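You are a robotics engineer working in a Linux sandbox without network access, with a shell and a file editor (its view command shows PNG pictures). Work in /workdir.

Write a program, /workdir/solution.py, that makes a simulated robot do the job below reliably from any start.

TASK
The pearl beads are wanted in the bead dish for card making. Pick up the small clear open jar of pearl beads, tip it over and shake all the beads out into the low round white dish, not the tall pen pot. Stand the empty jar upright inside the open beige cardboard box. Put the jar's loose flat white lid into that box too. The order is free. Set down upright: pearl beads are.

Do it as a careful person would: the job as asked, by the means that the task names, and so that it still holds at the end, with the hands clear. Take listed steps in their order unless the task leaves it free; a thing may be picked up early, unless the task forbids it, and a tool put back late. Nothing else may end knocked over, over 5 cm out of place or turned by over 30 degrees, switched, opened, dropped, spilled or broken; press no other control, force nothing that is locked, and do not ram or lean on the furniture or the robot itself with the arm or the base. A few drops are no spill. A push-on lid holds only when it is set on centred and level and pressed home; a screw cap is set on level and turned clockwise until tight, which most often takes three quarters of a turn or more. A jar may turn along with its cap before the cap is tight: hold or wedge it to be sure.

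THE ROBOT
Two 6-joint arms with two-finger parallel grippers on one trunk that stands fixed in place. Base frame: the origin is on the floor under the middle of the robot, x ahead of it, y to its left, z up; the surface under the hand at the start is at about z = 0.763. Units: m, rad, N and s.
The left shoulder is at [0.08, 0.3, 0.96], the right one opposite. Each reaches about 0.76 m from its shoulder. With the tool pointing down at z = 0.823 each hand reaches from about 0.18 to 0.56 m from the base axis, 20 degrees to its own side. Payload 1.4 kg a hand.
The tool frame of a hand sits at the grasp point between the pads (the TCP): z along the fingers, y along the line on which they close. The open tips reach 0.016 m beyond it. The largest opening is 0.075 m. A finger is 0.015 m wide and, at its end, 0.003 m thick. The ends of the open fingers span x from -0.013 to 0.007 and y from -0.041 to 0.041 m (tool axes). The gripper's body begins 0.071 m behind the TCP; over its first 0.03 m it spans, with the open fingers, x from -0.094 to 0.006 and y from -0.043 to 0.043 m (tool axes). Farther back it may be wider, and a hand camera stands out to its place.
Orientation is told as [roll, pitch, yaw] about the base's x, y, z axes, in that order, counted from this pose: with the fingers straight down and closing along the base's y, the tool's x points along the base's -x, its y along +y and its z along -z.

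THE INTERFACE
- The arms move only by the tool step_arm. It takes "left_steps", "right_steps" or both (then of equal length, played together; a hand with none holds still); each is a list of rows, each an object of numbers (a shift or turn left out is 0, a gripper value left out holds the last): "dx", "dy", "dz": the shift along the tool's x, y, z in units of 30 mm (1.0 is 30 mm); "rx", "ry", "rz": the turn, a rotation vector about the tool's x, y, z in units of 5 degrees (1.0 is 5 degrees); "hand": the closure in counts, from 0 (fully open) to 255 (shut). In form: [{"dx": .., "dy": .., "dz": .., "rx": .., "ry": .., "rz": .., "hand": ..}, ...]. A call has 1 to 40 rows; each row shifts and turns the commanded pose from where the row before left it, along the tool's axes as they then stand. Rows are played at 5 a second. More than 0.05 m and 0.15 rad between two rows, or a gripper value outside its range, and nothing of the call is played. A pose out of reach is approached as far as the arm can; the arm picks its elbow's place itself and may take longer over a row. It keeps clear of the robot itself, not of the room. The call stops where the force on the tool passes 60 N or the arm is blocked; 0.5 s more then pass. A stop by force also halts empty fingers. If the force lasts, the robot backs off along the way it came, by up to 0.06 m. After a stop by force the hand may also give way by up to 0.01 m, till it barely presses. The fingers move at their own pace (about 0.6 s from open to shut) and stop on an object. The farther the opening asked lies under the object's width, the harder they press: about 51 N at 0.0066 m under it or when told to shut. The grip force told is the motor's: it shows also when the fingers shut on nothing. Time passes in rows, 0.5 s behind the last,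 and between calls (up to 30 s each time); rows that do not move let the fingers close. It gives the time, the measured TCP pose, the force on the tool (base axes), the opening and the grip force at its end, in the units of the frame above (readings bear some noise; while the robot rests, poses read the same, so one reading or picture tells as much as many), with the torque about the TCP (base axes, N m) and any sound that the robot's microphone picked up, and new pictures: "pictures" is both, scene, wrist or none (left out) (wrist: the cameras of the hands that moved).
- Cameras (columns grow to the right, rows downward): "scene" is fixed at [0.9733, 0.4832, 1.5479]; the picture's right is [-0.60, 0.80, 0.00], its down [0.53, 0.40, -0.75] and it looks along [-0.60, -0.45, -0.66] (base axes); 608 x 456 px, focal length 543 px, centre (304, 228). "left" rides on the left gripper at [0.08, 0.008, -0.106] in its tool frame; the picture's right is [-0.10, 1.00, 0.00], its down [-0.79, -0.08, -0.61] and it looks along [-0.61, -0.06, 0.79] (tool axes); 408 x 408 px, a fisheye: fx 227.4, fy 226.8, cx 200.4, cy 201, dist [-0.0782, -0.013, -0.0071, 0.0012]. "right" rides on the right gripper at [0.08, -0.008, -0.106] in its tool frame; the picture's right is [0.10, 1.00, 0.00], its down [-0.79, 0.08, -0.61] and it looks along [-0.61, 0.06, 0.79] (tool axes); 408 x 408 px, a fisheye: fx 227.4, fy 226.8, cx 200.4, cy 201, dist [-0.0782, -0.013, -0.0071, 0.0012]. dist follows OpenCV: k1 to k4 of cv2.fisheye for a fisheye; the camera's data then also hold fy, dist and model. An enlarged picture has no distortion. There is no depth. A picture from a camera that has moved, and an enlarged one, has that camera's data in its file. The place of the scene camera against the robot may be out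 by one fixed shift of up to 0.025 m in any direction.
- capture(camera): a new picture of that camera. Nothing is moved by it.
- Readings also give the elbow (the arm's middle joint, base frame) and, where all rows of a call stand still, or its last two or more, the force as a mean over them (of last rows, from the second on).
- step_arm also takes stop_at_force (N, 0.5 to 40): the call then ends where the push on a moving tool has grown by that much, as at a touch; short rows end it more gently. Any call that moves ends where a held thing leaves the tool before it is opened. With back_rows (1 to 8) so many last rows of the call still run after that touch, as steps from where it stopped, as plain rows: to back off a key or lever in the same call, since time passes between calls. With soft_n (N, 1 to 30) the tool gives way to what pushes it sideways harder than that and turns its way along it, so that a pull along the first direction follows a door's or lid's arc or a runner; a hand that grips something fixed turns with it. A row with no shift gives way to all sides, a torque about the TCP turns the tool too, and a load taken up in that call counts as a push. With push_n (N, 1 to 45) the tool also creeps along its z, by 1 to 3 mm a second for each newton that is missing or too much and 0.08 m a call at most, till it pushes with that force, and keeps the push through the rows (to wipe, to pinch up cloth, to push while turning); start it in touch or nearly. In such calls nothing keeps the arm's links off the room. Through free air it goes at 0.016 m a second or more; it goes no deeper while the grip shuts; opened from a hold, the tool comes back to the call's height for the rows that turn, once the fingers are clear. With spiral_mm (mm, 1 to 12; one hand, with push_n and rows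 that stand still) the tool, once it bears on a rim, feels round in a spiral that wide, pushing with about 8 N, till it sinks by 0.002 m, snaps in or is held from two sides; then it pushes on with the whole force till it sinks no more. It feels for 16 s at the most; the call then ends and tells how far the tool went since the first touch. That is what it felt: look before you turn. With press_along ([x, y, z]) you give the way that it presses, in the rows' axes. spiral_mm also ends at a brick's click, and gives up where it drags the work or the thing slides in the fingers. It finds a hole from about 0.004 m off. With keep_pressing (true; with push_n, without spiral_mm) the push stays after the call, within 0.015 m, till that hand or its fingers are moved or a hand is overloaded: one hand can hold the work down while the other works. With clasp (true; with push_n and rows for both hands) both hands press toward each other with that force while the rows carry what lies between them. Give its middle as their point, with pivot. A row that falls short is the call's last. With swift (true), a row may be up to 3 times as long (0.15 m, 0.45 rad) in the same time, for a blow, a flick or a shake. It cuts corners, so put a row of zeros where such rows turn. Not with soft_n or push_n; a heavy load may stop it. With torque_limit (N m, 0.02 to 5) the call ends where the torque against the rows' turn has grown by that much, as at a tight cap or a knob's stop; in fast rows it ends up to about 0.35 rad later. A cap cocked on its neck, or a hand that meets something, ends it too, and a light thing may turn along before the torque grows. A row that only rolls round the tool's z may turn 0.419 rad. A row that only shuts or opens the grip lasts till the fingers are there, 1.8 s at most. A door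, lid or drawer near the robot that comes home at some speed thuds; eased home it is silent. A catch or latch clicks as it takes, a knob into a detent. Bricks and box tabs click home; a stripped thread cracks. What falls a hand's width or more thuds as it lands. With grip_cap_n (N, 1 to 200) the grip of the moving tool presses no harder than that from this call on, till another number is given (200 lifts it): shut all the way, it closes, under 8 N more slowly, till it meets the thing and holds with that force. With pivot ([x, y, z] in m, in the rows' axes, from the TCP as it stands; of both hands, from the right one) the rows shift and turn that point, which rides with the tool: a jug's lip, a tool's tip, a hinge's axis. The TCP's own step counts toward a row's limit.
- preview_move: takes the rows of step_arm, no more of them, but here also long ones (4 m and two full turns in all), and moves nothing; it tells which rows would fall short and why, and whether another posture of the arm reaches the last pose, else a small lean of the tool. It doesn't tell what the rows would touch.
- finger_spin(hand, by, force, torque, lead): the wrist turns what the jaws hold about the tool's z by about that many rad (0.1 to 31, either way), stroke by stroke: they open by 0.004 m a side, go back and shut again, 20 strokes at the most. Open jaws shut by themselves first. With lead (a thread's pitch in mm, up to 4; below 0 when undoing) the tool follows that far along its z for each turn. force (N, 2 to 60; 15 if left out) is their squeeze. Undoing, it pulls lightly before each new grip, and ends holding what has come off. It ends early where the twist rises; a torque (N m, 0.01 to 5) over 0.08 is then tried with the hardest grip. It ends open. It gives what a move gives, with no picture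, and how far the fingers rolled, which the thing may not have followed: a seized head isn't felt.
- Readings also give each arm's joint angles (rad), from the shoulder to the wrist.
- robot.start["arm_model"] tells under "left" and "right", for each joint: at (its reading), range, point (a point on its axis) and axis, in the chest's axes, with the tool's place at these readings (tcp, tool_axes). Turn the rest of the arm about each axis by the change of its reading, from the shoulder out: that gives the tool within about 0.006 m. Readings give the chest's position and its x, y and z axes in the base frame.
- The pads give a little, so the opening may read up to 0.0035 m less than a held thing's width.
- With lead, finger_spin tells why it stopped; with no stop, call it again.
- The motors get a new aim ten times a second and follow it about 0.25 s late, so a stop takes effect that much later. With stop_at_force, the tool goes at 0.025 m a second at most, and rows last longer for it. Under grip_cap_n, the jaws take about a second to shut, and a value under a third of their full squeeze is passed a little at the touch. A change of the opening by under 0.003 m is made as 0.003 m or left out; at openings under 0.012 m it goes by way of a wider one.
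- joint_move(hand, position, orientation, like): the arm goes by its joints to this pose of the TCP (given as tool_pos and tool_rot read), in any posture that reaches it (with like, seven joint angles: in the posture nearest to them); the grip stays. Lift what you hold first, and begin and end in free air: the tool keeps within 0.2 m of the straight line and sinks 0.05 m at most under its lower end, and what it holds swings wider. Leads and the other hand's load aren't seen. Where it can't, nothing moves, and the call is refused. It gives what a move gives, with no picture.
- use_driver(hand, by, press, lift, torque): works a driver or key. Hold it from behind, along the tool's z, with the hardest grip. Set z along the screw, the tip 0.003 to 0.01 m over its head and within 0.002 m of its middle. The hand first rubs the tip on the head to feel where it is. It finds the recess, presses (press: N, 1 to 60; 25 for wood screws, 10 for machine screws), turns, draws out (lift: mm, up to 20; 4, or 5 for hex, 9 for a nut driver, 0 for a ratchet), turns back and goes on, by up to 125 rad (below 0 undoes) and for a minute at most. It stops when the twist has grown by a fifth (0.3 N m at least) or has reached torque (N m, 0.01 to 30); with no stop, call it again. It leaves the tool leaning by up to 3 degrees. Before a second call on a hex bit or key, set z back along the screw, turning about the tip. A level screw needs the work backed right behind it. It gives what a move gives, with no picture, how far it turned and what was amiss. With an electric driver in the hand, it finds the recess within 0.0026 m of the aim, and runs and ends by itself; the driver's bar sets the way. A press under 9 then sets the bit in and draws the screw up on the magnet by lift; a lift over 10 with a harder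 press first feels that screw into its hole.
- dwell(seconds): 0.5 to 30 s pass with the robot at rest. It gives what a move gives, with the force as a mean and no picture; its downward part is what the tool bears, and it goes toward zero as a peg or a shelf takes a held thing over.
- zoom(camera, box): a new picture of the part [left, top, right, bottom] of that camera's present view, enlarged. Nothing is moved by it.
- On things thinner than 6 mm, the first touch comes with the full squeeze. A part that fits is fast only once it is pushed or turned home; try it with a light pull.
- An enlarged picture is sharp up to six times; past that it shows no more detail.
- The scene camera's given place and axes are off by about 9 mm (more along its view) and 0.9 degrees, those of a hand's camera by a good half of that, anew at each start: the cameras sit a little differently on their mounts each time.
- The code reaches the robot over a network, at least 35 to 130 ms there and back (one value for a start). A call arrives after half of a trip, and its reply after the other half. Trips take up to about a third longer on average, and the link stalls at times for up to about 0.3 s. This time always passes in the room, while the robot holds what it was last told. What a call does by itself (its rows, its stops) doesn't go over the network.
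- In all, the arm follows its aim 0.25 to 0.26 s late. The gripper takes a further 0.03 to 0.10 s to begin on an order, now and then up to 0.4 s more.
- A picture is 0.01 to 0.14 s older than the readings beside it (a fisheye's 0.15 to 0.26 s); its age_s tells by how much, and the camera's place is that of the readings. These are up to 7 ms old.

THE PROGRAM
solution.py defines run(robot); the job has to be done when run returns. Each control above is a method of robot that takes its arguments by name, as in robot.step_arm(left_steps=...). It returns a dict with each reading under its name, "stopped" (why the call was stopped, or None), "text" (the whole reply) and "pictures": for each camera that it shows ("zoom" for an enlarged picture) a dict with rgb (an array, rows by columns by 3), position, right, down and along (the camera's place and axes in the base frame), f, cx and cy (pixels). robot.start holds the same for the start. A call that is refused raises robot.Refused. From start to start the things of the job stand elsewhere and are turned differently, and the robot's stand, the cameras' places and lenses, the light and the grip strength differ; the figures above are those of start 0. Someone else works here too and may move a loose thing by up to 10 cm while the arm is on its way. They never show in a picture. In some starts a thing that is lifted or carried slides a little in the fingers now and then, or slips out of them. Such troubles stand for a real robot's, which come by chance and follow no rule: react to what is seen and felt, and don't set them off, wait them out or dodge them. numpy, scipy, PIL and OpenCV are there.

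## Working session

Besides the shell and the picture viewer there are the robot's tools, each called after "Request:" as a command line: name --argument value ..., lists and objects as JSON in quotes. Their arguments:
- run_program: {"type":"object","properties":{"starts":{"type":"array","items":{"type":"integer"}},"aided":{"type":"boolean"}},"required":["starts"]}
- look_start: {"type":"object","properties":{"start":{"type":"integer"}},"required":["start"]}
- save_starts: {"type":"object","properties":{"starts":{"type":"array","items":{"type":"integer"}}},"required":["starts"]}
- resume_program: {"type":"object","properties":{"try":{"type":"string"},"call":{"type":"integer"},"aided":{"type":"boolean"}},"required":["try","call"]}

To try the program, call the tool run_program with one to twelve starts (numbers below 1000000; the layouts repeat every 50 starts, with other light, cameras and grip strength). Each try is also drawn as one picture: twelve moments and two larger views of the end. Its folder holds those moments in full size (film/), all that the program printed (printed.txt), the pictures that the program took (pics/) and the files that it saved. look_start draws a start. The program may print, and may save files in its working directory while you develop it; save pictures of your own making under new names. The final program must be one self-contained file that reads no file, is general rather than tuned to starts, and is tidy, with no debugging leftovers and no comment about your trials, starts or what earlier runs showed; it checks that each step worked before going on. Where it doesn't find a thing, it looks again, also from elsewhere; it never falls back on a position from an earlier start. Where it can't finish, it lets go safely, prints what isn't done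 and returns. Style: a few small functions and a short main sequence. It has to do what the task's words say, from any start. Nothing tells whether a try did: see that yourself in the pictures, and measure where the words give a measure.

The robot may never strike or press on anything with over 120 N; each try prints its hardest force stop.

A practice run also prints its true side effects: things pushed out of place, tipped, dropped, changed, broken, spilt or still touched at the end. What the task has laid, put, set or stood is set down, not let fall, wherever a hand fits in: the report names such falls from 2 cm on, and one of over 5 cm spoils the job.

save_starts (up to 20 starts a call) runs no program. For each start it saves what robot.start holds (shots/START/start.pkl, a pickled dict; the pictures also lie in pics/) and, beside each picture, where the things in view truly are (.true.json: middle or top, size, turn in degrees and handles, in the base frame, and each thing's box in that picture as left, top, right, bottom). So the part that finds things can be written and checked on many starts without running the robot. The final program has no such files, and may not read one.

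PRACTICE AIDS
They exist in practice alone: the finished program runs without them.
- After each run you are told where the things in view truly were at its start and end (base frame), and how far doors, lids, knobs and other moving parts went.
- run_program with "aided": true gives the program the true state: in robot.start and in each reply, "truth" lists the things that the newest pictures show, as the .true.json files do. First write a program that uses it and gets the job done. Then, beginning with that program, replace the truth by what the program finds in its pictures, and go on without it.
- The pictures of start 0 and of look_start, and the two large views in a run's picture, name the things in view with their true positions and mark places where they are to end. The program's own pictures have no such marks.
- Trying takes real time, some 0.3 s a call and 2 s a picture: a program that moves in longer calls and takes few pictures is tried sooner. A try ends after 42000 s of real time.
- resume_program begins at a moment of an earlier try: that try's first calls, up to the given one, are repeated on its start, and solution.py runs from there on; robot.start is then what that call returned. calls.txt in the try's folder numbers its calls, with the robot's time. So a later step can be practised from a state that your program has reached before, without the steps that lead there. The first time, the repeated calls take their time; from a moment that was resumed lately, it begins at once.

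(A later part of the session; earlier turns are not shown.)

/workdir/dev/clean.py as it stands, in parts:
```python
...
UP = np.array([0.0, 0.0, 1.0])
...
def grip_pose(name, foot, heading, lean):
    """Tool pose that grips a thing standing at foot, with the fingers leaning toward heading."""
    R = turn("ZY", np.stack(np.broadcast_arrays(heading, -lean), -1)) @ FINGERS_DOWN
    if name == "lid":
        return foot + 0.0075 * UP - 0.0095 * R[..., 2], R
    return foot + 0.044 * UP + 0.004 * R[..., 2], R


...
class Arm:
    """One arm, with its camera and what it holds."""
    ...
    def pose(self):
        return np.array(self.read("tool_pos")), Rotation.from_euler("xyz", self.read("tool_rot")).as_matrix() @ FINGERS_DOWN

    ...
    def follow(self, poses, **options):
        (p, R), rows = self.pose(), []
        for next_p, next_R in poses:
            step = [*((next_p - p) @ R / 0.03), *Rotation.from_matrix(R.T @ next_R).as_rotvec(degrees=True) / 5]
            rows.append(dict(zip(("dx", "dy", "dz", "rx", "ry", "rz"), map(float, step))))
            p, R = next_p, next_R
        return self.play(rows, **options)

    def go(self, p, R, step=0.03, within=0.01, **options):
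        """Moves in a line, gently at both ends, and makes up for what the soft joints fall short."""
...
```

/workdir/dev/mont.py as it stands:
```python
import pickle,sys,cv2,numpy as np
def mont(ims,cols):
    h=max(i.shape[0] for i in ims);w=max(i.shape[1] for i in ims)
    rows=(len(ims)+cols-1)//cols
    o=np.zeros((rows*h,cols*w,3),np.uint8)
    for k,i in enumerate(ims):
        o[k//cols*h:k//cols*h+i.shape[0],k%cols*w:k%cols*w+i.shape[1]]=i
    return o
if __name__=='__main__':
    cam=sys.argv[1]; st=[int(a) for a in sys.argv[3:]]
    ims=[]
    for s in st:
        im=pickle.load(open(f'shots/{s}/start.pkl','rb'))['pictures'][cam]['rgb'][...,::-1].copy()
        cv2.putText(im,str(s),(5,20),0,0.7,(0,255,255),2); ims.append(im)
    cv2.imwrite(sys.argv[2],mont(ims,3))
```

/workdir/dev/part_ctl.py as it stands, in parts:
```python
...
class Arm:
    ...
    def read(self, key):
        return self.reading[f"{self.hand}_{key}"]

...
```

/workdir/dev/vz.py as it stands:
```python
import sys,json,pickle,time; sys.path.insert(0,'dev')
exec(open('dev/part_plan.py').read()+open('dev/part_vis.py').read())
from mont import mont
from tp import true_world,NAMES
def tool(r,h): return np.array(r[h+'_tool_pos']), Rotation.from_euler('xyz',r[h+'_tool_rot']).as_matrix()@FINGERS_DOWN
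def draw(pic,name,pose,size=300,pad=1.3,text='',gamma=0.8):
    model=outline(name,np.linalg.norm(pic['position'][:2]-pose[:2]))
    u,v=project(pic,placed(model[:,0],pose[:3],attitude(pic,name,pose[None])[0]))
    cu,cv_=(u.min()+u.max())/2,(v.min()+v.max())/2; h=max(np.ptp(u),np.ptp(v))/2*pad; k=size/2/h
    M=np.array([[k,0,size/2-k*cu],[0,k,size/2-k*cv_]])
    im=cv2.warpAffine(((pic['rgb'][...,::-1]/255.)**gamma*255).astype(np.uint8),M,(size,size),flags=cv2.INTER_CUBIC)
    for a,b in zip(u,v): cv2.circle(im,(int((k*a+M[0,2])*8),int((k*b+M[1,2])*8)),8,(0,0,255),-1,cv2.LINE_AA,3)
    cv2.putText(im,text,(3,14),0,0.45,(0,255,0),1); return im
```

Request:
run_program --starts '[0,1,3]' --aided true

```text
start 0: the program ran to its end; ended at 198 s after 136 calls; force stops 0; side effects: none; picture: runs/006_start0/film.png
truly, at the start (base frame, m): pearl beads jar middle [0.635, 0.046, 0.796], turned -95.0 degrees; bead dish middle [0.475, 0.37, 0.786], turned -39.0 degrees; card box top [0.521, -0.268, 0.764], turned -153.0 degrees; jar lid middle [0.43, 0.111, 0.769], turned -88.0 degrees; card box middle [0.521, -0.268, 0.793], turned -153.0 degrees; cover of the winter card middle [0.711, 0.302, 0.766], turned to -0.0 degrees (shut 0.0, open 170.0); paper sheet middle [0.634, 0.574, 0.764], its own corners [[0.608, 0.7, 0.763], [0.508, 0.603, 0.763], [0.659, 0.448, 0.766], [0.759, 0.546, 0.766]], 100% lying open; paper sheet middle [0.636, 0.579, 0.765], its own corners [[0.608, 0.704, 0.763], [0.51, 0.605, 0.763], [0.664, 0.454, 0.766], [0.762, 0.553, 0.766]], 100% lying open; craft mat middle [0.762, 0.324, 0.764], turned -88.0 degrees; gift tag middle [0.745, 0.147, 0.772], turned -122.0 degrees; gift tag middle [0.754, 0.459, 0.775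], turned -74.0 degrees; press cover plate middle [0.791, -0.365, 0.805], turned to 0.0 degrees (shut 0.0, open 108.0); press bed middle [0.793, -0.363, 0.797], slid to 0.0 (shut 0.0, open 0.25)
truly, at the end (base frame, m): pearl beads jar middle [0.546, -0.295, 0.8], turned 139.0 degrees; bead dish middle [0.485, 0.375, 0.786], turned -39.0 degrees; card box top [0.521, -0.262, 0.764], turned -154.0 degrees; jar lid middle [0.519, -0.237, 0.773], turned -92.0 degrees; card box middle [0.521, -0.262, 0.793], turned -154.0 degrees
truly, parts that move: cover of the winter card turns from 0 (shut) to 170 (open) degrees: -0 at the start, -0 to -0 on the way, -0 at the end; press cover plate turns from 0 (shut) to 108 (open) degrees: 0 at the start, 0 to 0 on the way, 0 at the end; press bed slides from 0 (shut) to 250 (open) mm: 0 at the start, 0 to 0 on the way, 0 at the end; press crank turns from 0 (shut) to 1800 (open) degrees: 0 at the start, 0 to 0 on the way, 0 at the end; press roller turns from 0 (shut) to 360 (open) degrees: -0 at the start, -0 to -0 on the way, -0 at the end; floating hinge of the press cover slides from 0 (shut) to 1 (open) mm: -0.3 at the start, -0.3 to -0.3 on the way, -0.3 at the end; roller bearings slides from 0 (shut) to 3 (open) mm: -0 at the start, -0 to -0 on the way, -0 at the end
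d=[-1.131  5.606  0.11 ] yaw/tilt [0.  1.8 1.9]
      vs truth [ 8. -3. -5.] tcp over [-10.  -0.  92.]
  #52 sight jar 0.56 d=[-2.693  0.716 -0.039] yaw/tilt [0.  1.5 0.2]
      vs truth [ 5. -3. -5.] tcp over [ 7. -1. 43.]
  #57 t=85.0 fingers left 255 w=0.0568 F=[2.2, -1.0, -0.1]
  #58 check_hold jar 0.36 d=[-0.709  0.003  0.924] yaw/tilt [0.  0.7 0.4]
  #62 check_hold jar 0.36 d=[-0.412  0.225  0.389] yaw/tilt [ 0.  -0.2  0.1]
  #63 sight dish 0.71 d=[-13.101  -0.735  -0.041] yaw/tilt [0.  2.6 2.2]
      vs truth [-1. -4. -3.] tcp over [  2.  42. 141.]
  #67 check_hold jar 0.35 d=[-0.159 -0.956  0.104] yaw/tilt [ 0.  -0.3 -0.3]
  #68 sight dish 0.33 d=[ 7.607  1.35  -6.339] yaw/tilt [0.  0.6 1.6]
      vs truth [ 9. -4. -9.] tcp over [-16.  49.  89.]
   [truth] dish moved [0.478, 0.376, 0.786] -> [0.482, 0.38, 0.786] tilt 0
   [truth] dish moved [0.482, 0.38, 0.786] -> [0.485, 0.376, 0.786] tilt 0
  #95 check_hold jar 0.33 d=[-0.416  0.151  0.268] yaw/tilt [0.  0.3 0.6]
  #101 t=140.2 fingers left 0 w=0.0748 F=[-2.8, 1.0, 3.3]
  #104 sight jar 0.81 d=[4.616 0.772 0.129] yaw/tilt [0.  1.4 0.9]
      vs truth [10. -2. -7.] tcp over [-30.  16. 141.]
  #107 close_up jar 0.76 d=[-6.575 -5.718 -8.554] yaw/tilt [0. 0. 0.]
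jar 0.015992239845233683 right 26 46.82755925164496 [ 0.539 -0.303  0.761] -72.37978542423059
  #110 sight jar 0.73 d=[-24.073  -1.752   1.411] yaw/tilt [0.  1.5 5.8]
      vs truth [ 1. -7. -6.] tcp over [  1.  -2. 155.]
  #112 sight jar 0.72 d=[-9.837  2.497  0.691] yaw/tilt [0.  0.9 5.1]
      vs truth [-0. -6. -6.] tcp over [-2. -5. 89.]
  #114 sight jar 0.62 d=[-1.591  1.316 -2.105] yaw/tilt [ 0.  -1.3  5.8]
      vs truth [ 2. -4. -8.] tcp over [-2. -1. 43.]
  #117 t=168.0 fingers right 255 w=0.0563 F=[-2.4, -2.3, -0.1]
  #118 check_hold jar 0.37 d=[ 1.225  1.357 -0.704] yaw/tilt [ 0.  -0.4 -4.4]
  #124 check_hold jar 0.34 d=[0.711 0.074 1.797] yaw/tilt [ 0.   0.1 -6.8]
  #125 sight box 0.46 d=[10.986  3.67   0.357] yaw/tilt [22.   1.4  1. ]
      vs truth [ 7. -2. -5.] tcp over [  7. -33. 145.]
   [stopped] 130 stopped in row 4 (right hand): the force on the tool changed by as much as was asked; the commanded pose now lies on the row's line, as far along as the tool got
   [truth] jar moved [0.546, -0.298, 0.804] -> [0.546, -0.295, 0.8] tilt 0
  #131 t=189.3 fingers right 0 w=0.0746 F=[-1.3, 0.8, -0.2]
  #135 sight jar 0.72 d=[-5.152 13.547  3.613] yaw/tilt [0.  3.6 1.5]
      vs truth [ 5. -5. -3.] tcp over [  0.  -3. 156.]
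----- end

start 1: the program ran to its end; ended at 205 s after 137 calls; force stops 0; side effects: none; picture: runs/006_start1/film.png
truly, at the start (base frame, m): pearl beads jar middle [0.505, -0.037, 0.785], turned 156.0 degrees; bead dish middle [0.56, 0.281, 0.775], turned 57.0 degrees; card box top [0.485, -0.298, 0.753], turned -125.0 degrees; jar lid middle [0.487, 0.051, 0.758], turned -94.0 degrees; card box middle [0.485, -0.298, 0.782], turned -125.0 degrees; paper sheet middle [0.735, 0.492, 0.753], its own corners [[0.722, 0.62, 0.752], [0.613, 0.533, 0.752], [0.748, 0.364, 0.755], [0.857, 0.451, 0.755]], 100% lying open; paper sheet middle [0.738, 0.496, 0.754], its own corners [[0.723, 0.624, 0.752], [0.616, 0.534, 0.752], [0.754, 0.369, 0.755], [0.861, 0.458, 0.755]], 100% lying open; cover of the winter card middle [0.785, 0.213, 0.755], turned to -0.0 degrees (shut 0.0, open 170.0); press cover plate middle [0.798, -0.458, 0.794], turned to 0.0 degrees (shut 0.0, open 108.0); press bed middle [0.801, -0.457, 0.786], slid to 0.0 (shut 0.0, open 0.25)
truly, at the end (base frame, m): pearl beads jar middle [0.43, -0.273, 0.789], turned 95.0 degrees; bead dish middle [0.56, 0.281, 0.775], turned 57.0 degrees; card box top [0.485, -0.297, 0.753], turned -125.0 degrees; jar lid middle [0.509, -0.301, 0.762], turned -23.0 degrees; card box middle [0.485, -0.297, 0.782], turned -125.0 degrees
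truly, parts that move: cover of the winter card turns from 0 (shut) to 170 (open) degrees: -0 at the start, -0 to -0 on the way, -0 at the end; press cover plate turns from 0 (shut) to 108 (open) degrees: 0 at the start, 0 to 0 on the way, 0 at the end; press bed slides from 0 (shut) to 250 (open) mm: 0 at the start, 0 to 0 on the way, 0 at the end; press crank turns from 0 (shut) to 1800 (open) degrees: 0 at the start, 0 to 0 on the way, 0 at the end; press roller turns from 0 (shut) to 360 (open) degrees: -0 at the start, -0 to -0 on the way, -0 at the end; roller bearings slides from 0 (shut) to 3 (open) mm: -0 at the start, -0 to -0 on the way, -0 at the end
12. -21. 125.]
  #49 sight jar 0.74 d=[ -2.011 -11.749   6.681] yaw/tilt [ 0.  -1.7  0. ]
      vs truth [ 1. -6.  7.] tcp over [-18.  28. 152.]
  #51 sight jar 0.75 d=[-0.404 -3.57   0.632] yaw/tilt [ 0.  -2.4 -0.9]
      vs truth [-1. -6.  7.] tcp over [-5.  6. 92.]
  #53 sight jar 0.65 d=[-0.172 -1.317  0.79 ] yaw/tilt [ 0.  -2.5 -0.5]
      vs truth [-2. -5.  8.] tcp over [ 4. -3. 42.]
  #54 t=85.9 fingers left 255 w=0.0565 F=[-1.5, 2.6, 2.2]
  #55 check_hold jar 0.41 d=[ 0.371 -0.663  0.313] yaw/tilt [ 0.  -0.6 -2.2]
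  #60 check_hold jar 0.40 d=[-0.082  0.762  0.384] yaw/tilt [ 0.  -0.2  0.6]
  #61 sight dish 0.67 d=[ 3.455 19.474 -1.001] yaw/tilt [ 0.   1.1 -0.2]
      vs truth [2. 3. 7.] tcp over [  4.  15. 152.]
  #65 check_hold jar 0.40 d=[ 2.061  0.437 -0.067] yaw/tilt [ 0.   0.2 -1.4]
  #66 sight dish 0.34 d=[-3.532 -0.205  4.899] yaw/tilt [0.  0.7 2.8]
      vs truth [ 2.  2. 12.] tcp over [ 5. 46. 80.]
  #92 check_hold jar 0.42 d=[-1.838 -0.766  0.425] yaw/tilt [0.  0.  1.2]
   [stopped] 99 stopped in row 6 (left hand): the force on the tool changed by as much as was asked; the commanded pose now lies on the row's line, as far along as the tool got
  #100 t=144.5 fingers left 0 w=0.0751 F=[0.1, -0.3, -1.1]
  #103 sight jar 0.77 d=[ 0.665 -4.307  5.316] yaw/tilt [ 0.  -1.7 -0.1]
      vs truth [ 1. -5.  6.] tcp over [-27.  13. 146.]
  #106 close_up jar 0.73 d=[ -5.406 -10.03  -15.325] yaw/tilt [0. 0. 0.]
jar 0.01493 right 26 39.266286934199464 [ 0.432 -0.27   0.757] -31.426878428312662
  #108 sight jar 0.72 d=[-3.264  9.765 -6.904] yaw/tilt [ 0.  -0.2  2.3]
      vs truth [ 4.  5. -1.] tcp over [-12. -20. 161.]
  #110 sight jar 0.73 d=[-6.219 -0.654  1.701] yaw/tilt [0.  0.7 1.5]
      vs truth [0. 3. 1.] tcp over [-1. -2. 90.]
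  #115 sight jar 0.62 d=[2.77  1.378 0.378] yaw/tilt [ 0.  -1.5  2.9]
      vs truth [5. 6. 2.] tcp over [-3. -1. 41.]
  #120 t=178.0 fingers right 255 w=0.0557 F=[-1.3, -1.2, 1.5]
  #121 check_hold jar 0.39 d=[-2.638  1.055  0.471] yaw/tilt [0.  0.4 3.9]
  #126 check_hold jar 0.35 d=[ 1.801  0.445 -9.974] yaw/tilt [ 0.   0.4 -0.5]
  #127 sight box 0.66 d=[ 0.242 -4.938 -3.063] yaw/tilt [52.7  0.4  0.9]
      vs truth [ 2. -4. -2.] tcp over [-66.  41. 151.]
   [truth] jar moved [0.428, -0.273, 0.8] -> [0.43, -0.273, 0.789] tilt 0
  #132 t=196.7 fingers right 0 w=0.0748 F=[-1.3, 0.6, 1.0]
  #136 sight jar 0.53 d=[0.78  0.255 4.915] yaw/tilt [ 0.  -2.7 -4.9]
      vs truth [-7.  5.  4.] tcp over [ -2.   2. 151.]
----- end

start 3: the program ran to its end; ended at 209 s after 140 calls; force stops 0; side effects: none; picture: runs/006_start3/film.png
truly, at the start (base frame, m): pearl beads jar middle [0.606, 0.117, 0.791], turned -21.0 degrees; bead dish middle [0.486, 0.37, 0.781], turned 44.0 degrees; card box top [0.47, -0.202, 0.759], turned 109.0 degrees; jar lid middle [0.467, 0.109, 0.764], turned -93.0 degrees; card box middle [0.47, -0.202, 0.788], turned 109.0 degrees; cover of the winter card middle [0.764, 0.273, 0.761], turned to -0.0 degrees (shut 0.0, open 170.0); press cover plate middle [0.782, -0.398, 0.8], turned to 0.0 degrees (shut 0.0, open 108.0); press bed middle [0.784, -0.397, 0.792], slid to 0.0 (shut 0.0, open 0.25); paper sheet middle [0.712, 0.552, 0.759], its own corners [[0.698, 0.679, 0.758], [0.59, 0.591, 0.758], [0.726, 0.424, 0.761], [0.834, 0.512, 0.761]], 100% lying open; paper sheet middle [0.715, 0.556, 0.76], its own corners [[0.699, 0.683, 0.758], [0.592, 0.593, 0.758], [0.732, 0.428, 0.761], [0.838, 0.519, 0.761]],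 100% lying open; craft mat middle [0.817, 0.29, 0.759], turned -93.0 degrees; gift tag middle [0.784, 0.115, 0.767], turned -127.0 degrees
truly, at the end (base frame, m): pearl beads jar middle [0.439, -0.242, 0.795], turned -59.0 degrees; bead dish middle [0.486, 0.37, 0.781], turned 44.0 degrees; card box top [0.47, -0.205, 0.759], turned 110.0 degrees; jar lid middle [0.492, -0.183, 0.768], turned -54.0 degrees; card box middle [0.47, -0.205, 0.788], turned 110.0 degrees
truly, parts that move: cover of the winter card turns from 0 (shut) to 170 (open) degrees: -0 at the start, -0 to -0 on the way, -0 at the end; press cover plate turns from 0 (shut) to 108 (open) degrees: 0 at the start, 0 to 0 on the way, 0 at the end; press bed slides from 0 (shut) to 250 (open) mm: 0 at the start, 0 to 0 on the way, 0 at the end; press crank turns from 0 (shut) to 1800 (open) degrees: 0 at the start, 0 to 0 on the way, 0 at the end
ar 0.53 d=[ -2.394 -10.94  -23.491] yaw/tilt [0.  0.4 3.2]
      vs truth [  9.   0. -15.] tcp over [-35.  23. 178.]
  #54 sight jar 0.62 d=[-6.789  2.059  0.023] yaw/tilt [0.  2.4 5.7]
      vs truth [ 11.  -1. -14.] tcp over [-10.   4.  92.]
  #56 sight jar 0.56 d=[-6.067  2.515  2.263] yaw/tilt [0.  0.9 2.6]
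      vs truth [  7.   0. -12.] tcp over [ 9. -4. 42.]
  #60 t=92.1 fingers left 255 w=0.0559 F=[2.4, -0.5, 0.0]
  #61 check_hold jar 0.38 d=[-2.496  0.027  0.642] yaw/tilt [0.  0.1 2.7]
  #65 check_hold jar 0.35 d=[-0.121 -0.371  0.667] yaw/tilt [ 0.  -0.1 -0.3]
  #66 sight dish 0.69 d=[-14.16   -4.896  12.215] yaw/tilt [ 0.  -1.   4.2]
      vs truth [ 2.  3. -0.] tcp over [ 10. -37. 142.]
  #70 check_hold jar 0.42 d=[ 1.197 -0.522 -0.383] yaw/tilt [ 0.   0.2 -0.3]
  #71 sight dish 0.37 d=[ -4.903 -11.608   2.154] yaw/tilt [ 0.  -2.5  2.6]
      vs truth [ 1. -5.  3.] tcp over [  5. -36.  80.]
  #98 check_hold jar 0.38 d=[-1.533  0.64  -0.181] yaw/tilt [0.  0.2 0.4]
   [truth] jar moved [0.457, 0.121, 0.807] -> [0.46, 0.118, 0.791] tilt 0
  #104 t=147.5 fingers left 0 w=0.0745 F=[-1.2, 0.1, 1.5]
  #107 sight jar 0.73 d=[ -5.474   0.506 -23.035] yaw/tilt [0.  1.3 3.6]
      vs truth [ 10.   2. -14.] tcp over [-27.  14. 169.]
  #110 close_up jar 0.75 d=[ 0.698 -0.905  3.552] yaw/tilt [0. 0. 0.]
jar 0.01479 right 33 45.68276917853958 [ 0.417 -0.229  0.738] 11.271112643717075
  #113 sight jar 0.76 d=[-7.644 15.813 23.676] yaw/tilt [ 0.   1.4 -1.9]
      vs truth [-2. 14.  9.] tcp over [  1. -23. 127.]
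  #115 sight jar 0.74 d=[1.45  2.687 1.122] yaw/tilt [ 0.   1.6 -1.9]
      vs truth [-3. 15.  9.] tcp over [-4. -5. 92.]
  #117 sight jar 0.59 d=[ 4.413  3.16  -1.903] yaw/tilt [ 0. -1. -1.]
      vs truth [ 0. 19.  7.] tcp over [-2. -1. 43.]
  #120 t=176.4 fingers right 255 w=0.0552 F=[-1.5, -2.2, 0.6]
  #121 check_hold jar 0.43 d=[-5.12  -0.974  3.184] yaw/tilt [ 0.   0.3 -3.2]
  #126 check_hold jar 0.39 d=[ 0.412  0.207 -0.628] yaw/tilt [0.  0.2 1. ]
  #127 sight box 0.57 d=[12.226 -9.514  6.145] yaw/tilt [107.7   0.4  -2. ]
      vs truth [ 3. -2.  5.] tcp over [-61. -20. 117.]
   [stopped] 134 stopped in row 5 (right hand): the force on the tool changed by as much as was asked; the commanded pose now lies on the row's line, as far along as the tool got
  #135 t=198.5 fingers right 0 w=0.075 F=[1.0, -0.4, 1.3]
  #139 sight jar 0.37 d=[22.282 -1.863  8.712] yaw/tilt [ 0.  -2.1  2.9]
      vs truth [ 16.   6. -11.] tcp over [-25.  -1. 160.]
----- end
```

```bash
cd /workdir; cat > dev/lg.py <<'E'
exec(open('dev/vz.py').read())
np.set_printoptions(precision=3, suppress=True, linewidth=200)
def load(run):
    L=pickle.load(open(run+'/log.pkl','rb')); pics={}; fits=[]
    for e in L:
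        if e['kind']=='pic': e['pic']['rgb']=cv2.imdecode(e['pic']['rgb'],1); pics[e['id']]=e
        else:
            rgb=pics[e['id']]['pic']['rgb']; e['pic']={**e['cam'],'rgb':rgb}
            if e['free'] is not None: e['pic']['free']=np.unpackbits(e['free'])[:rgb[...,0].size].reshape(rgb.shape[:2])
            e['run']=run.split('/')[-1]; fits.append(e)
    return pics,fits
E
cat > dev/show.py <<'E'
exec(open('dev/lg.py').read())
# usage: show.py who[,who] name[,name]|all size cols runs...
who,names,size,cols=sys.argv[1].split(','),sys.argv[2].split(','),int(sys.argv[3]),int(sys.argv[4])
ims=[]
for run in sys.argv[5:]:
    for e in load(run)[1]:
        if e['who'] in who and (e['name'] in names or names==['all']):
            ims.append(draw(e['pic'],e['name'],e['pose'],size,1.35 if e['name']!='box' else 1.1,f"{e['run'][9:]}#{e['id']} {e['share']:.2f}"))
cv2.imwrite('dev/out/a.png',mont(ims,cols))
E
python dev/show.py sight,check_hold all 230 8 runs/006_start0 runs/006_start1 | head; grep -n -E "lid|truth\]" runs/006_start0/printed.txt | head -30
```

```text
6:  #11 close_up lid 0.81 d=[ 8.692  5.449 12.397] yaw/tilt [0. 0. 0.]
7:lid 0.019586850132555494 right 33 48.93986098524637 [ 0.51  -0.236  0.761] 44.10895849101819
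8:  #13 sight lid 0.85 d=[-1.285 -6.392 -5.964] yaw/tilt [0.  0.7 3.2]
10:  #16 sight lid 0.86 d=[ 0.442 -1.114 -0.615] yaw/tilt [0.  1.6 3.8]
12:  #21 sight lid 0.67 d=[-1.64   3.854  1.051] yaw/tilt [0.  3.6 2.4]
14:   [truth] lid moved [0.43, 0.111, 0.769] -> [0.424, 0.117, 0.769] tilt 1
16:  #27 check_hold lid 0.44 d=[1.389 0.024 0.25 ] yaw/tilt [0.  0.5 0.2]
17:  #33 check_hold lid 0.58 d=[ 3.616  0.53  -2.852] yaw/tilt [0.  1.1 2.5]
20:   [truth] lid moved [0.521, -0.241, 0.775] -> [0.52, -0.237, 0.773] tilt 0
21:   [truth] box moved [0.523, -0.267, 0.793] -> [0.522, -0.262, 0.793] tilt 0
23:  #43 sight lid 0.82 d=[-10.7     3.574   5.826] yaw/tilt [0.  2.7 2.8]
39:   [truth] dish moved [0.478, 0.376, 0.786] -> [0.482, 0.38, 0.786] tilt 0
40:   [truth] dish moved [0.482, 0.38, 0.786] -> [0.485, 0.376, 0.786] tilt 0
59:   [truth] jar moved [0.546, -0.298, 0.804] -> [0.546, -0.295, 0.8] tilt 0
```

View /workdir/dev/out/a.png

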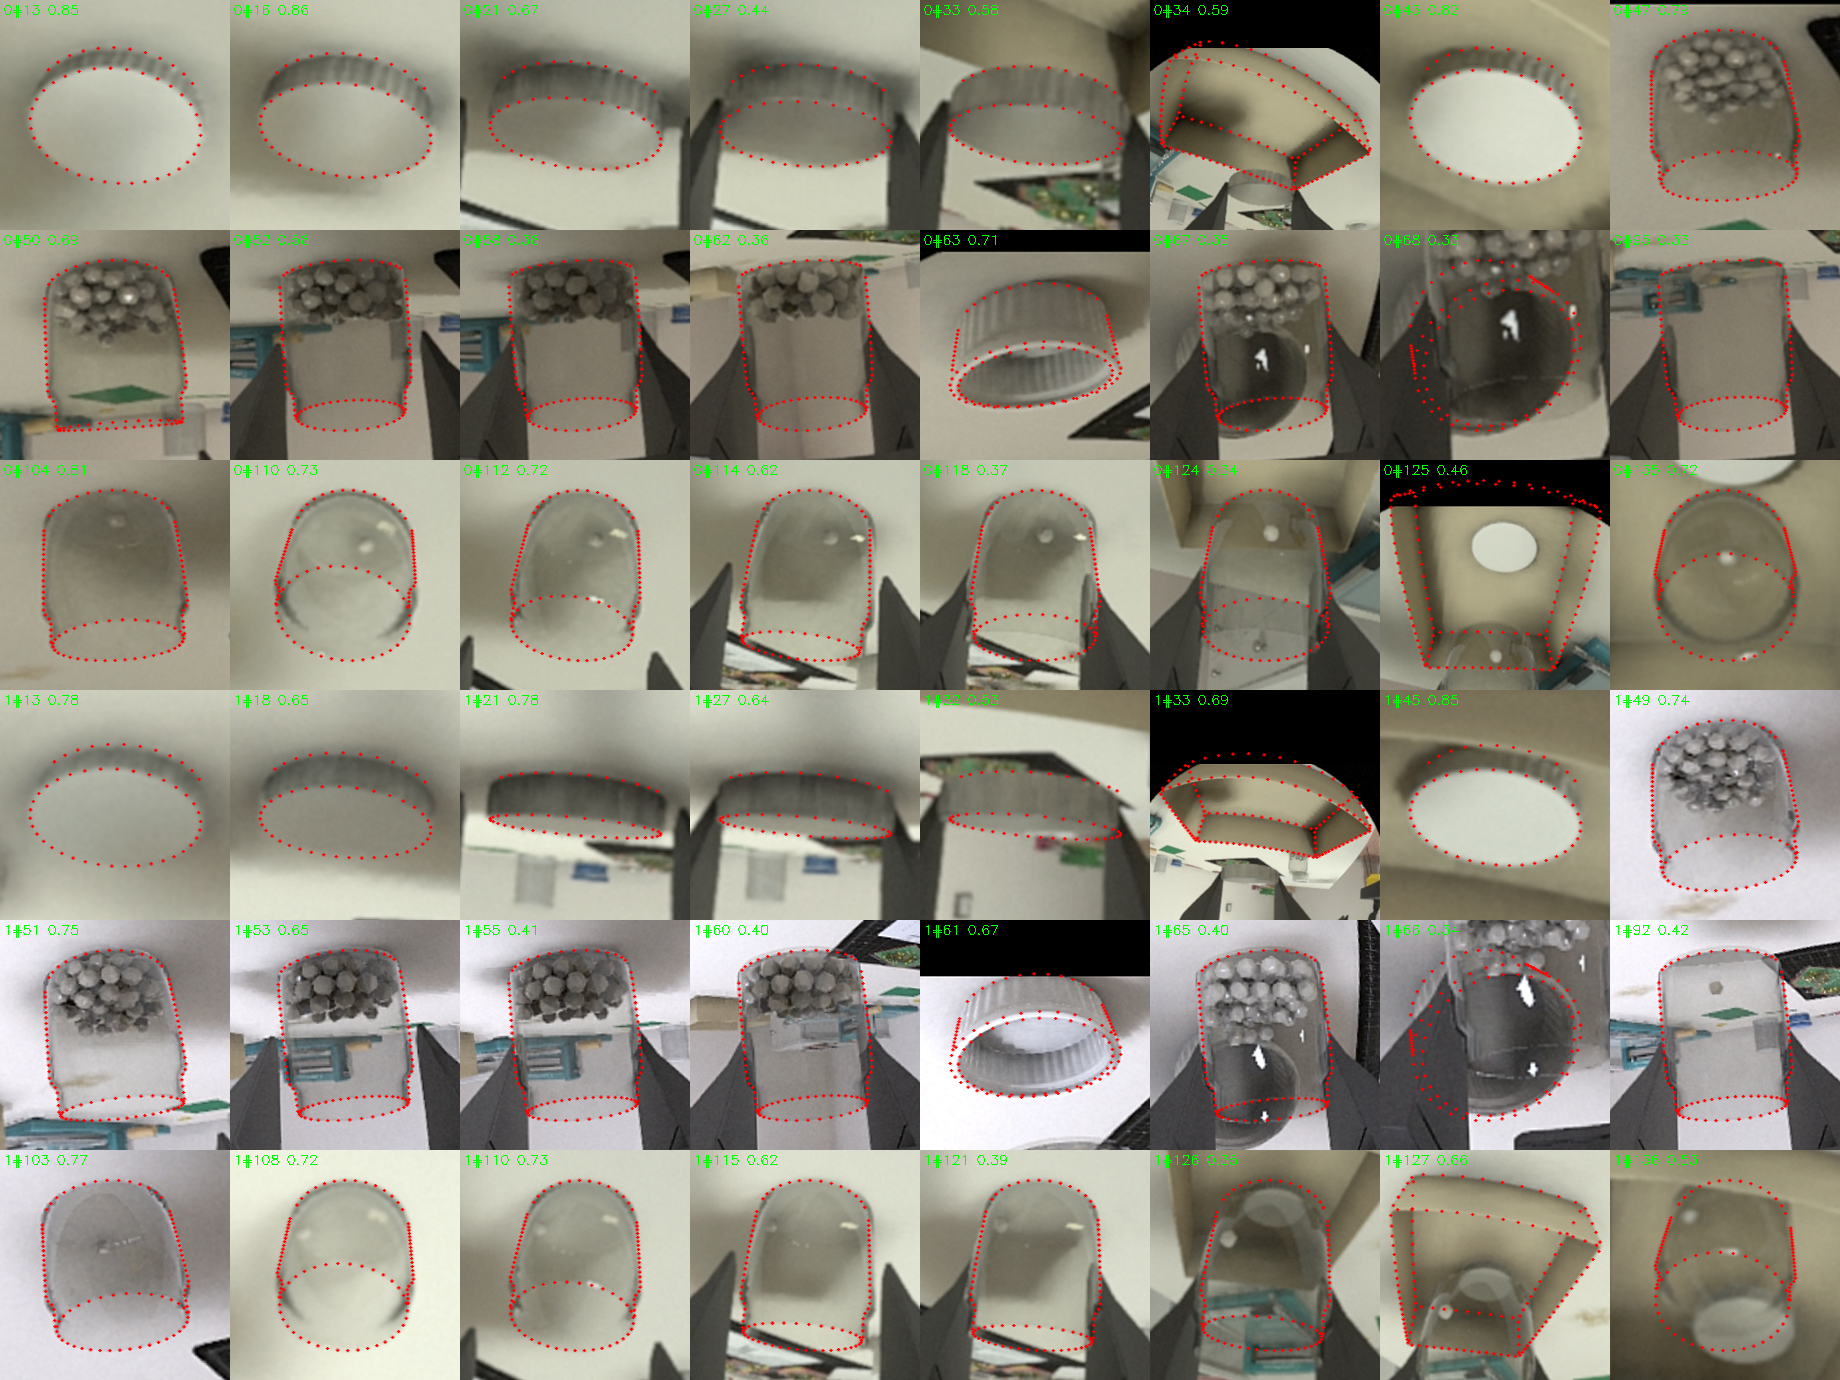

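```bash
cd /workdir; cat > dev/pics.py <<'E'
exec(open('dev/lg.py').read())
# usage: pics.py cols crop(0/1) run:from-to ...
ims=[]
for a in sys.argv[3:]:
    run,r=a.split(':'); lo,hi=map(int,r.split('-')); pics,_=load('runs/'+run)
    for i,e in pics.items():
        if lo<=i<=hi:
            im=e['pic']['rgb'][...,::-1]
            im=cv2.resize(im[85:325,110:290],None,fx=1.3,fy=1.3,interpolation=cv2.INTER_CUBIC) if sys.argv[2]=='1' else cv2.resize(im,None,fx=340/im.shape[0],fy=340/im.shape[0])
            cv2.putText(im,f"{run[9:]}#{i} t{e['truth'].get('jar',{}).get('tilt')}",(3,14),0,0.5,(0,255,0),1); ims.append(im)
cv2.imwrite('dev/out/a.png',mont(ims,int(sys.argv[1])))
E
python dev/pics.py 8 1 006_start0:70-94 006_start1:68-91 006_start3:73-97; grep -n "" runs/006_start1/calls.txt | sed -n '66,90p' | cut -c1-150
```

```text
66:66 105.6 s capture
67:67 106.0 s capture
68:68 107.0 s step_arm
69:69 108.1 s step_arm
70:70 109.1 s step_arm
71:71 110.3 s step_arm
72:72 110.4 s capture
73:73 111.5 s step_arm
74:74 112.5 s step_arm
75:75 112.6 s capture
76:76 113.7 s step_arm
77:77 114.8 s step_arm
78:78 115.1 s capture
79:79 116.1 s step_arm
80:80 117.4 s step_arm
81:81 117.5 s capture
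82:82 118.8 s step_arm
83:83 120.2 s step_arm
84:84 120.3 s capture
85:85 122.6 s step_arm
86:86 122.8 s capture
87:87 126.2 s step_arm
88:88 126.4 s capture
89:89 129.4 s step_arm
90:90 130.3 s step_arm
```

View /workdir/dev/out/a.png

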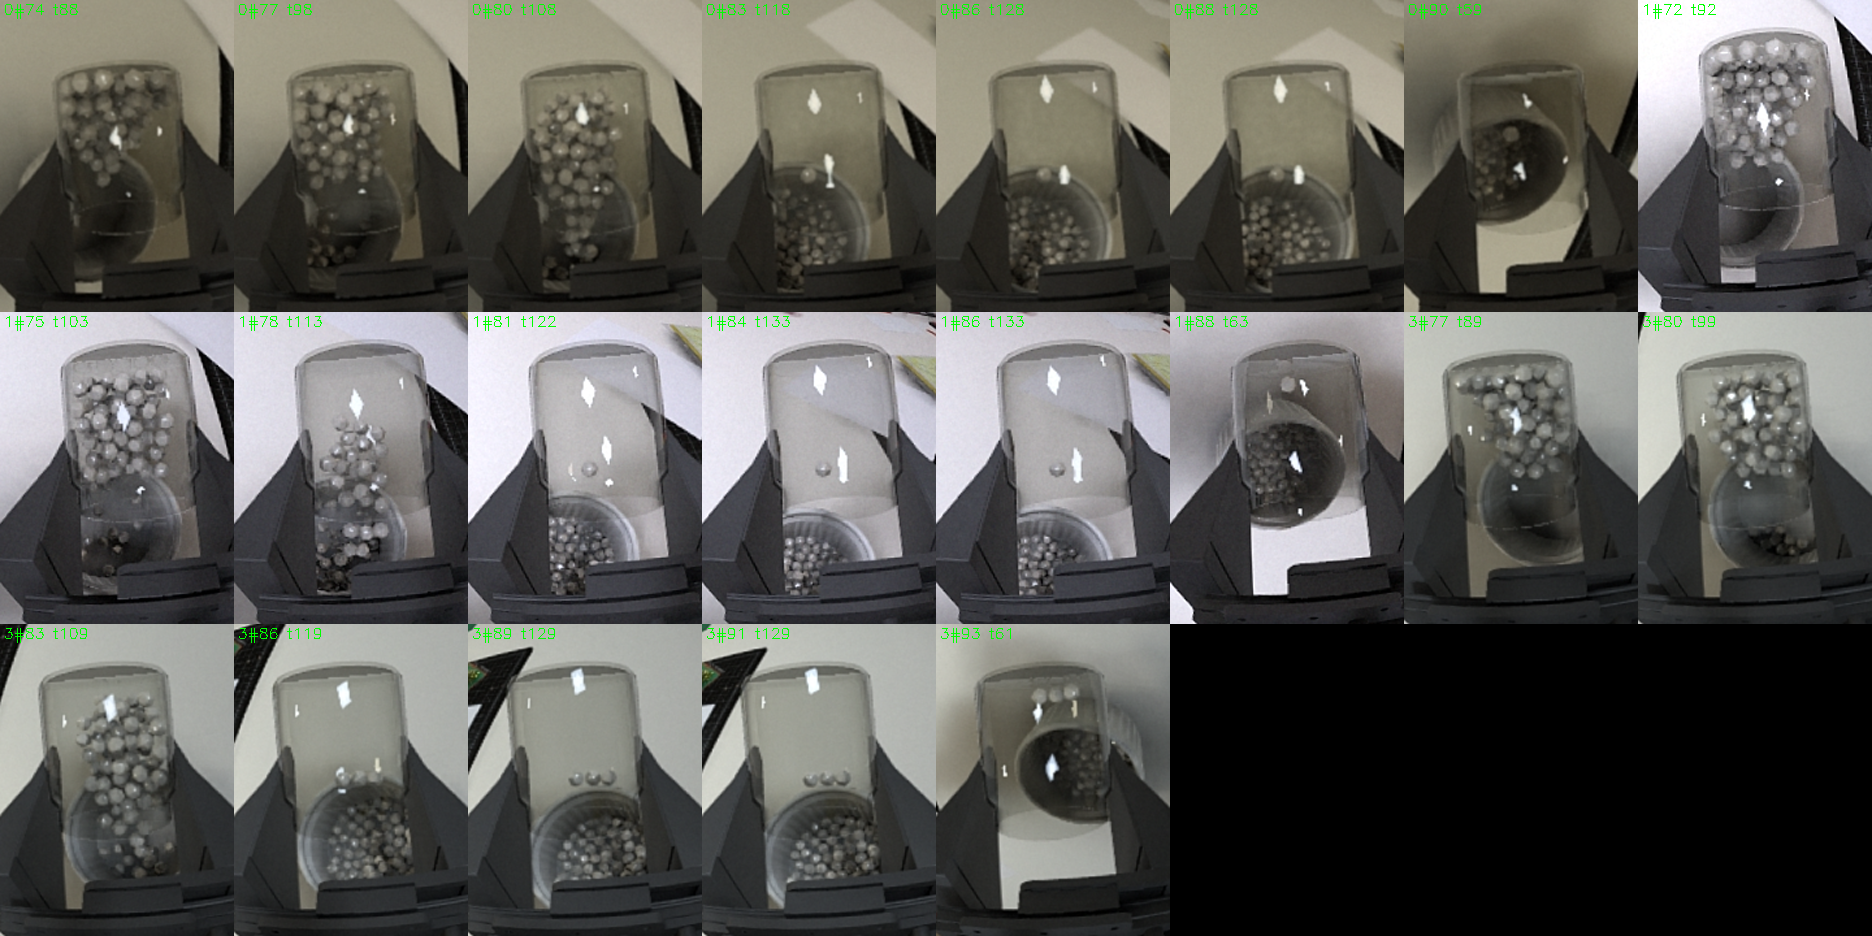

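```bash
cd /workdir; cat > dev/e4.py <<'E'
def run(robot):
    import pickle
    a=Arm(robot,'left'); a.reading=robot.step_arm(left_steps=[{}]); out=[]
    gp,gR=grip_pose('jar',np.zeros(3),0,57)
    def jar():
        p,R=a.pose(); F=R@gR.T; foot=p-F@gp; ax=F[:,2]; u=ax*[1,1,0]; u/=np.linalg.norm(u)
        down=np.cross(np.cross(UP,u),ax); return foot+0.066*ax+0.025*down,ax,u
    def shot(tag):
        r=robot.capture(camera='left'); t=[t['tilt'] for t in r['truth'] if t['name']=='pearl beads jar']
        out.append((f'{tag} {t}',r['pictures']['left']['rgb'])); print(tag,t,np.round(jar()[0],3))
    shot('start')
    if MODE=='tilt':
        for k in range(5):
            lip,ax,u=jar(); p,R=a.pose(); Q=Rotation.from_rotvec(np.radians(4)*np.cross(UP,u)).as_matrix()
            a.go(lip+Q@(p-lip)+0.006*UP,Q@R,0.01,0.004); robot.dwell(seconds=1); shot('tilt')
    else:
        lip,ax,u=jar(); p,R=a.pose(); a.go(p+0.012*UP,R); p,R=a.pose()
        for A in (0.006,0.01,0.014,0.018,0.024):
            a.follow([(p+A*u,R),(p-A*u,R)]*4+[(p,R)]); shot(f'A{A}')
    pickle.dump(out,open('probe.pkl','wb'))
E
(cat dev/clean.py dev/e4.py; echo "MODE='tilt'") > solution.py
cat > dev/v4.py <<'E'
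import pickle,sys,cv2; sys.path.insert(0,'dev')
from mont import mont
ims=[]
for run in sys.argv[1:]:
    for t,im in pickle.load(open(run+'/probe.pkl','rb')):
        im=cv2.resize(im[85:325,110:290,::-1],None,fx=1.3,fy=1.3,interpolation=cv2.INTER_CUBIC); cv2.putText(im,t,(3,14),0,0.5,(0,255,0),1); ims.append(im)
cv2.imwrite('dev/out/a.png',mont(ims,6))
E
```

```text
(no output)
```

Request:
resume_program --try "runs/006_start3" --call 88 --aided true

```text
start 3: the program ran to its end; ended at 152 s after 26 calls; force stops 0; side effects: jar pearls tipped; jar pearls is still touched; picture: runs/007_start3/film.png
truly, at the start (base frame, m): pearl beads jar middle [0.606, 0.117, 0.791], turned -21.0 degrees; bead dish middle [0.486, 0.37, 0.781], turned 44.0 degrees; card box top [0.47, -0.202, 0.759], turned 109.0 degrees; jar lid middle [0.467, 0.109, 0.764], turned -93.0 degrees; card box middle [0.47, -0.202, 0.788], turned 109.0 degrees; cover of the winter card middle [0.764, 0.273, 0.761], turned to -0.0 degrees (shut 0.0, open 170.0); press cover plate middle [0.782, -0.398, 0.8], turned to 0.0 degrees (shut 0.0, open 108.0); press bed middle [0.784, -0.397, 0.792], slid to 0.0 (shut 0.0, open 0.25); paper sheet middle [0.712, 0.552, 0.759], its own corners [[0.698, 0.679, 0.758], [0.59, 0.591, 0.758], [0.726, 0.424, 0.761], [0.834, 0.512, 0.761]], 100% lying open; paper sheet middle [0.715, 0.556, 0.76], its own corners [[0.699, 0.683, 0.758], [0.592, 0.593, 0.758], [0.732, 0.428, 0.761], [0.838, 0.519, 0.761]], 100% lying open; craft mat middle [0.817, 0.29, 0.759], turned -93.0 degrees; gift tag middle [0.784, 0.115, 0.767], turned -127.0 degrees
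truly, at the end (base frame, m): pearl beads jar middle [0.472, 0.334, 0.89], turned -58.0 degrees; bead dish middle [0.486, 0.366, 0.781], turned 43.0 degrees; card box top [0.469, -0.203, 0.759], turned 109.0 degrees; jar lid middle [0.491, -0.181, 0.768], turned -54.0 degrees; card box middle [0.469, -0.203, 0.788], turned 109.0 degrees; cover of the winter card middle [0.764, 0.273, 0.761], turned to -0.0 degrees (shut 0.0, open 170.0); paper sheet middle [0.712, 0.552, 0.759], its own corners [[0.698, 0.679, 0.758], [0.59, 0.591, 0.758], [0.726, 0.424, 0.761], [0.834, 0.512, 0.761]], 100% lying open; paper sheet middle [0.715, 0.556, 0.76], its own corners [[0.699, 0.683, 0.758], [0.592, 0.593, 0.758], [0.732, 0.428, 0.761], [0.838, 0.519, 0.761]], 100% lying open; craft mat middle [0.817, 0.29, 0.759], turned -93.0 degrees; gift tag middle [0.821, 0.426, 0.77], turned -80.0 degrees; gift tag middle [0.784, 0.115, 0.767], turned -127.0 degrees; gift tag middle [0.892, 0.351, 0.767], turned -73.0 degrees; gift tag middle [0.907, 0.312, 0.772], turned -70.0 degrees
truly, parts that move: cover of the winter card turns from 0 (shut) to 170 (open) degrees: -0 at the start, -0 to -0 on the way, -0 at the end; press cover plate turns from 0 (shut) to 108 (open) degrees: 0 at the start, 0 to 0 on the way, 0 at the end; press bed slides from 0 (shut) to 250 (open) mm: 0 at the start, 0 to 0 on the way, 0 at the end; press crank turns from 0 (shut) to 1800 (open) degrees: 0 at the start, 0 to 0 on the way, 0 at the end
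start [129] [0.488 0.351 0.829]
tilt [133] [0.487 0.351 0.834]
tilt [136] [0.486 0.349 0.838]
tilt [139] [0.486 0.345 0.839]
tilt [141] [0.486 0.34  0.843]
tilt [143] [0.487 0.335 0.85 ]
```

```bash
cd /workdir; (cat dev/clean.py dev/e4.py; echo "MODE='shake'") > solution.py
```

```text
(no output)
```

Request:
resume_program --try "runs/006_start3" --call 88 --aided true

```text
start 3: the program ran to its end; ended at 138 s after 13 calls; force stops 0; side effects: jar pearls tipped; jar pearls is still touched; picture: runs/008_start3/film.png
truly, at the start (base frame, m): pearl beads jar middle [0.606, 0.117, 0.791], turned -21.0 degrees; bead dish middle [0.486, 0.37, 0.781], turned 44.0 degrees; card box top [0.47, -0.202, 0.759], turned 109.0 degrees; jar lid middle [0.467, 0.109, 0.764], turned -93.0 degrees; card box middle [0.47, -0.202, 0.788], turned 109.0 degrees; cover of the winter card middle [0.764, 0.273, 0.761], turned to -0.0 degrees (shut 0.0, open 170.0); press cover plate middle [0.782, -0.398, 0.8], turned to 0.0 degrees (shut 0.0, open 108.0); press bed middle [0.784, -0.397, 0.792], slid to 0.0 (shut 0.0, open 0.25); paper sheet middle [0.712, 0.552, 0.759], its own corners [[0.698, 0.679, 0.758], [0.59, 0.591, 0.758], [0.726, 0.424, 0.761], [0.834, 0.512, 0.761]], 100% lying open; paper sheet middle [0.715, 0.556, 0.76], its own corners [[0.699, 0.683, 0.758], [0.592, 0.593, 0.758], [0.732, 0.428, 0.761], [0.838, 0.519, 0.761]], 100% lying open; craft mat middle [0.817, 0.29, 0.759], turned -93.0 degrees; gift tag middle [0.784, 0.115, 0.767], turned -127.0 degrees
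truly, at the end (base frame, m): pearl beads jar middle [0.474, 0.339, 0.871], turned -58.0 degrees; bead dish middle [0.486, 0.364, 0.781], turned 42.0 degrees; card box top [0.469, -0.203, 0.759], turned 109.0 degrees; jar lid middle [0.491, -0.181, 0.768], turned -54.0 degrees; card box middle [0.469, -0.203, 0.788], turned 109.0 degrees; cover of the winter card middle [0.764, 0.273, 0.761], turned to -0.0 degrees (shut 0.0, open 170.0); paper sheet middle [0.712, 0.552, 0.759], its own corners [[0.698, 0.679, 0.758], [0.59, 0.591, 0.758], [0.726, 0.424, 0.761], [0.834, 0.512, 0.761]], 100% lying open; paper sheet middle [0.715, 0.556, 0.76], its own corners [[0.699, 0.683, 0.758], [0.592, 0.593, 0.758], [0.732, 0.428, 0.761], [0.838, 0.519, 0.761]], 100% lying open; craft mat middle [0.817, 0.29, 0.759], turned -93.0 degrees; gift tag middle [0.821, 0.426, 0.77], turned -80.0 degrees; gift tag middle [0.784, 0.115, 0.767], turned -127.0 degrees; gift tag middle [0.892, 0.351, 0.767], turned -73.0 degrees; gift tag middle [0.907, 0.312, 0.772], turned -70.0 degrees; gift tag middle [0.897, 0.203, 0.774], turned -129.0 degrees
truly, parts that move: cover of the winter card turns from 0 (shut) to 170 (open) degrees: -0 at the start, -0 to -0 on the way, -0 at the end; press cover plate turns from 0 (shut) to 108 (open) degrees: 0 at the start, 0 to 0 on the way, 0 at the end; press bed slides from 0 (shut) to 250 (open) mm: 0 at the start, 0 to 0 on the way, 0 at the end
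start [129] [0.488 0.351 0.829]
A0.006 [130] [0.486 0.35  0.835]
A0.01 [129] [0.486 0.349 0.835]
A0.014 [129] [0.488 0.351 0.836]
A0.018 [130] [0.487 0.349 0.831]
A0.024 [129] [0.484 0.35  0.833]
```

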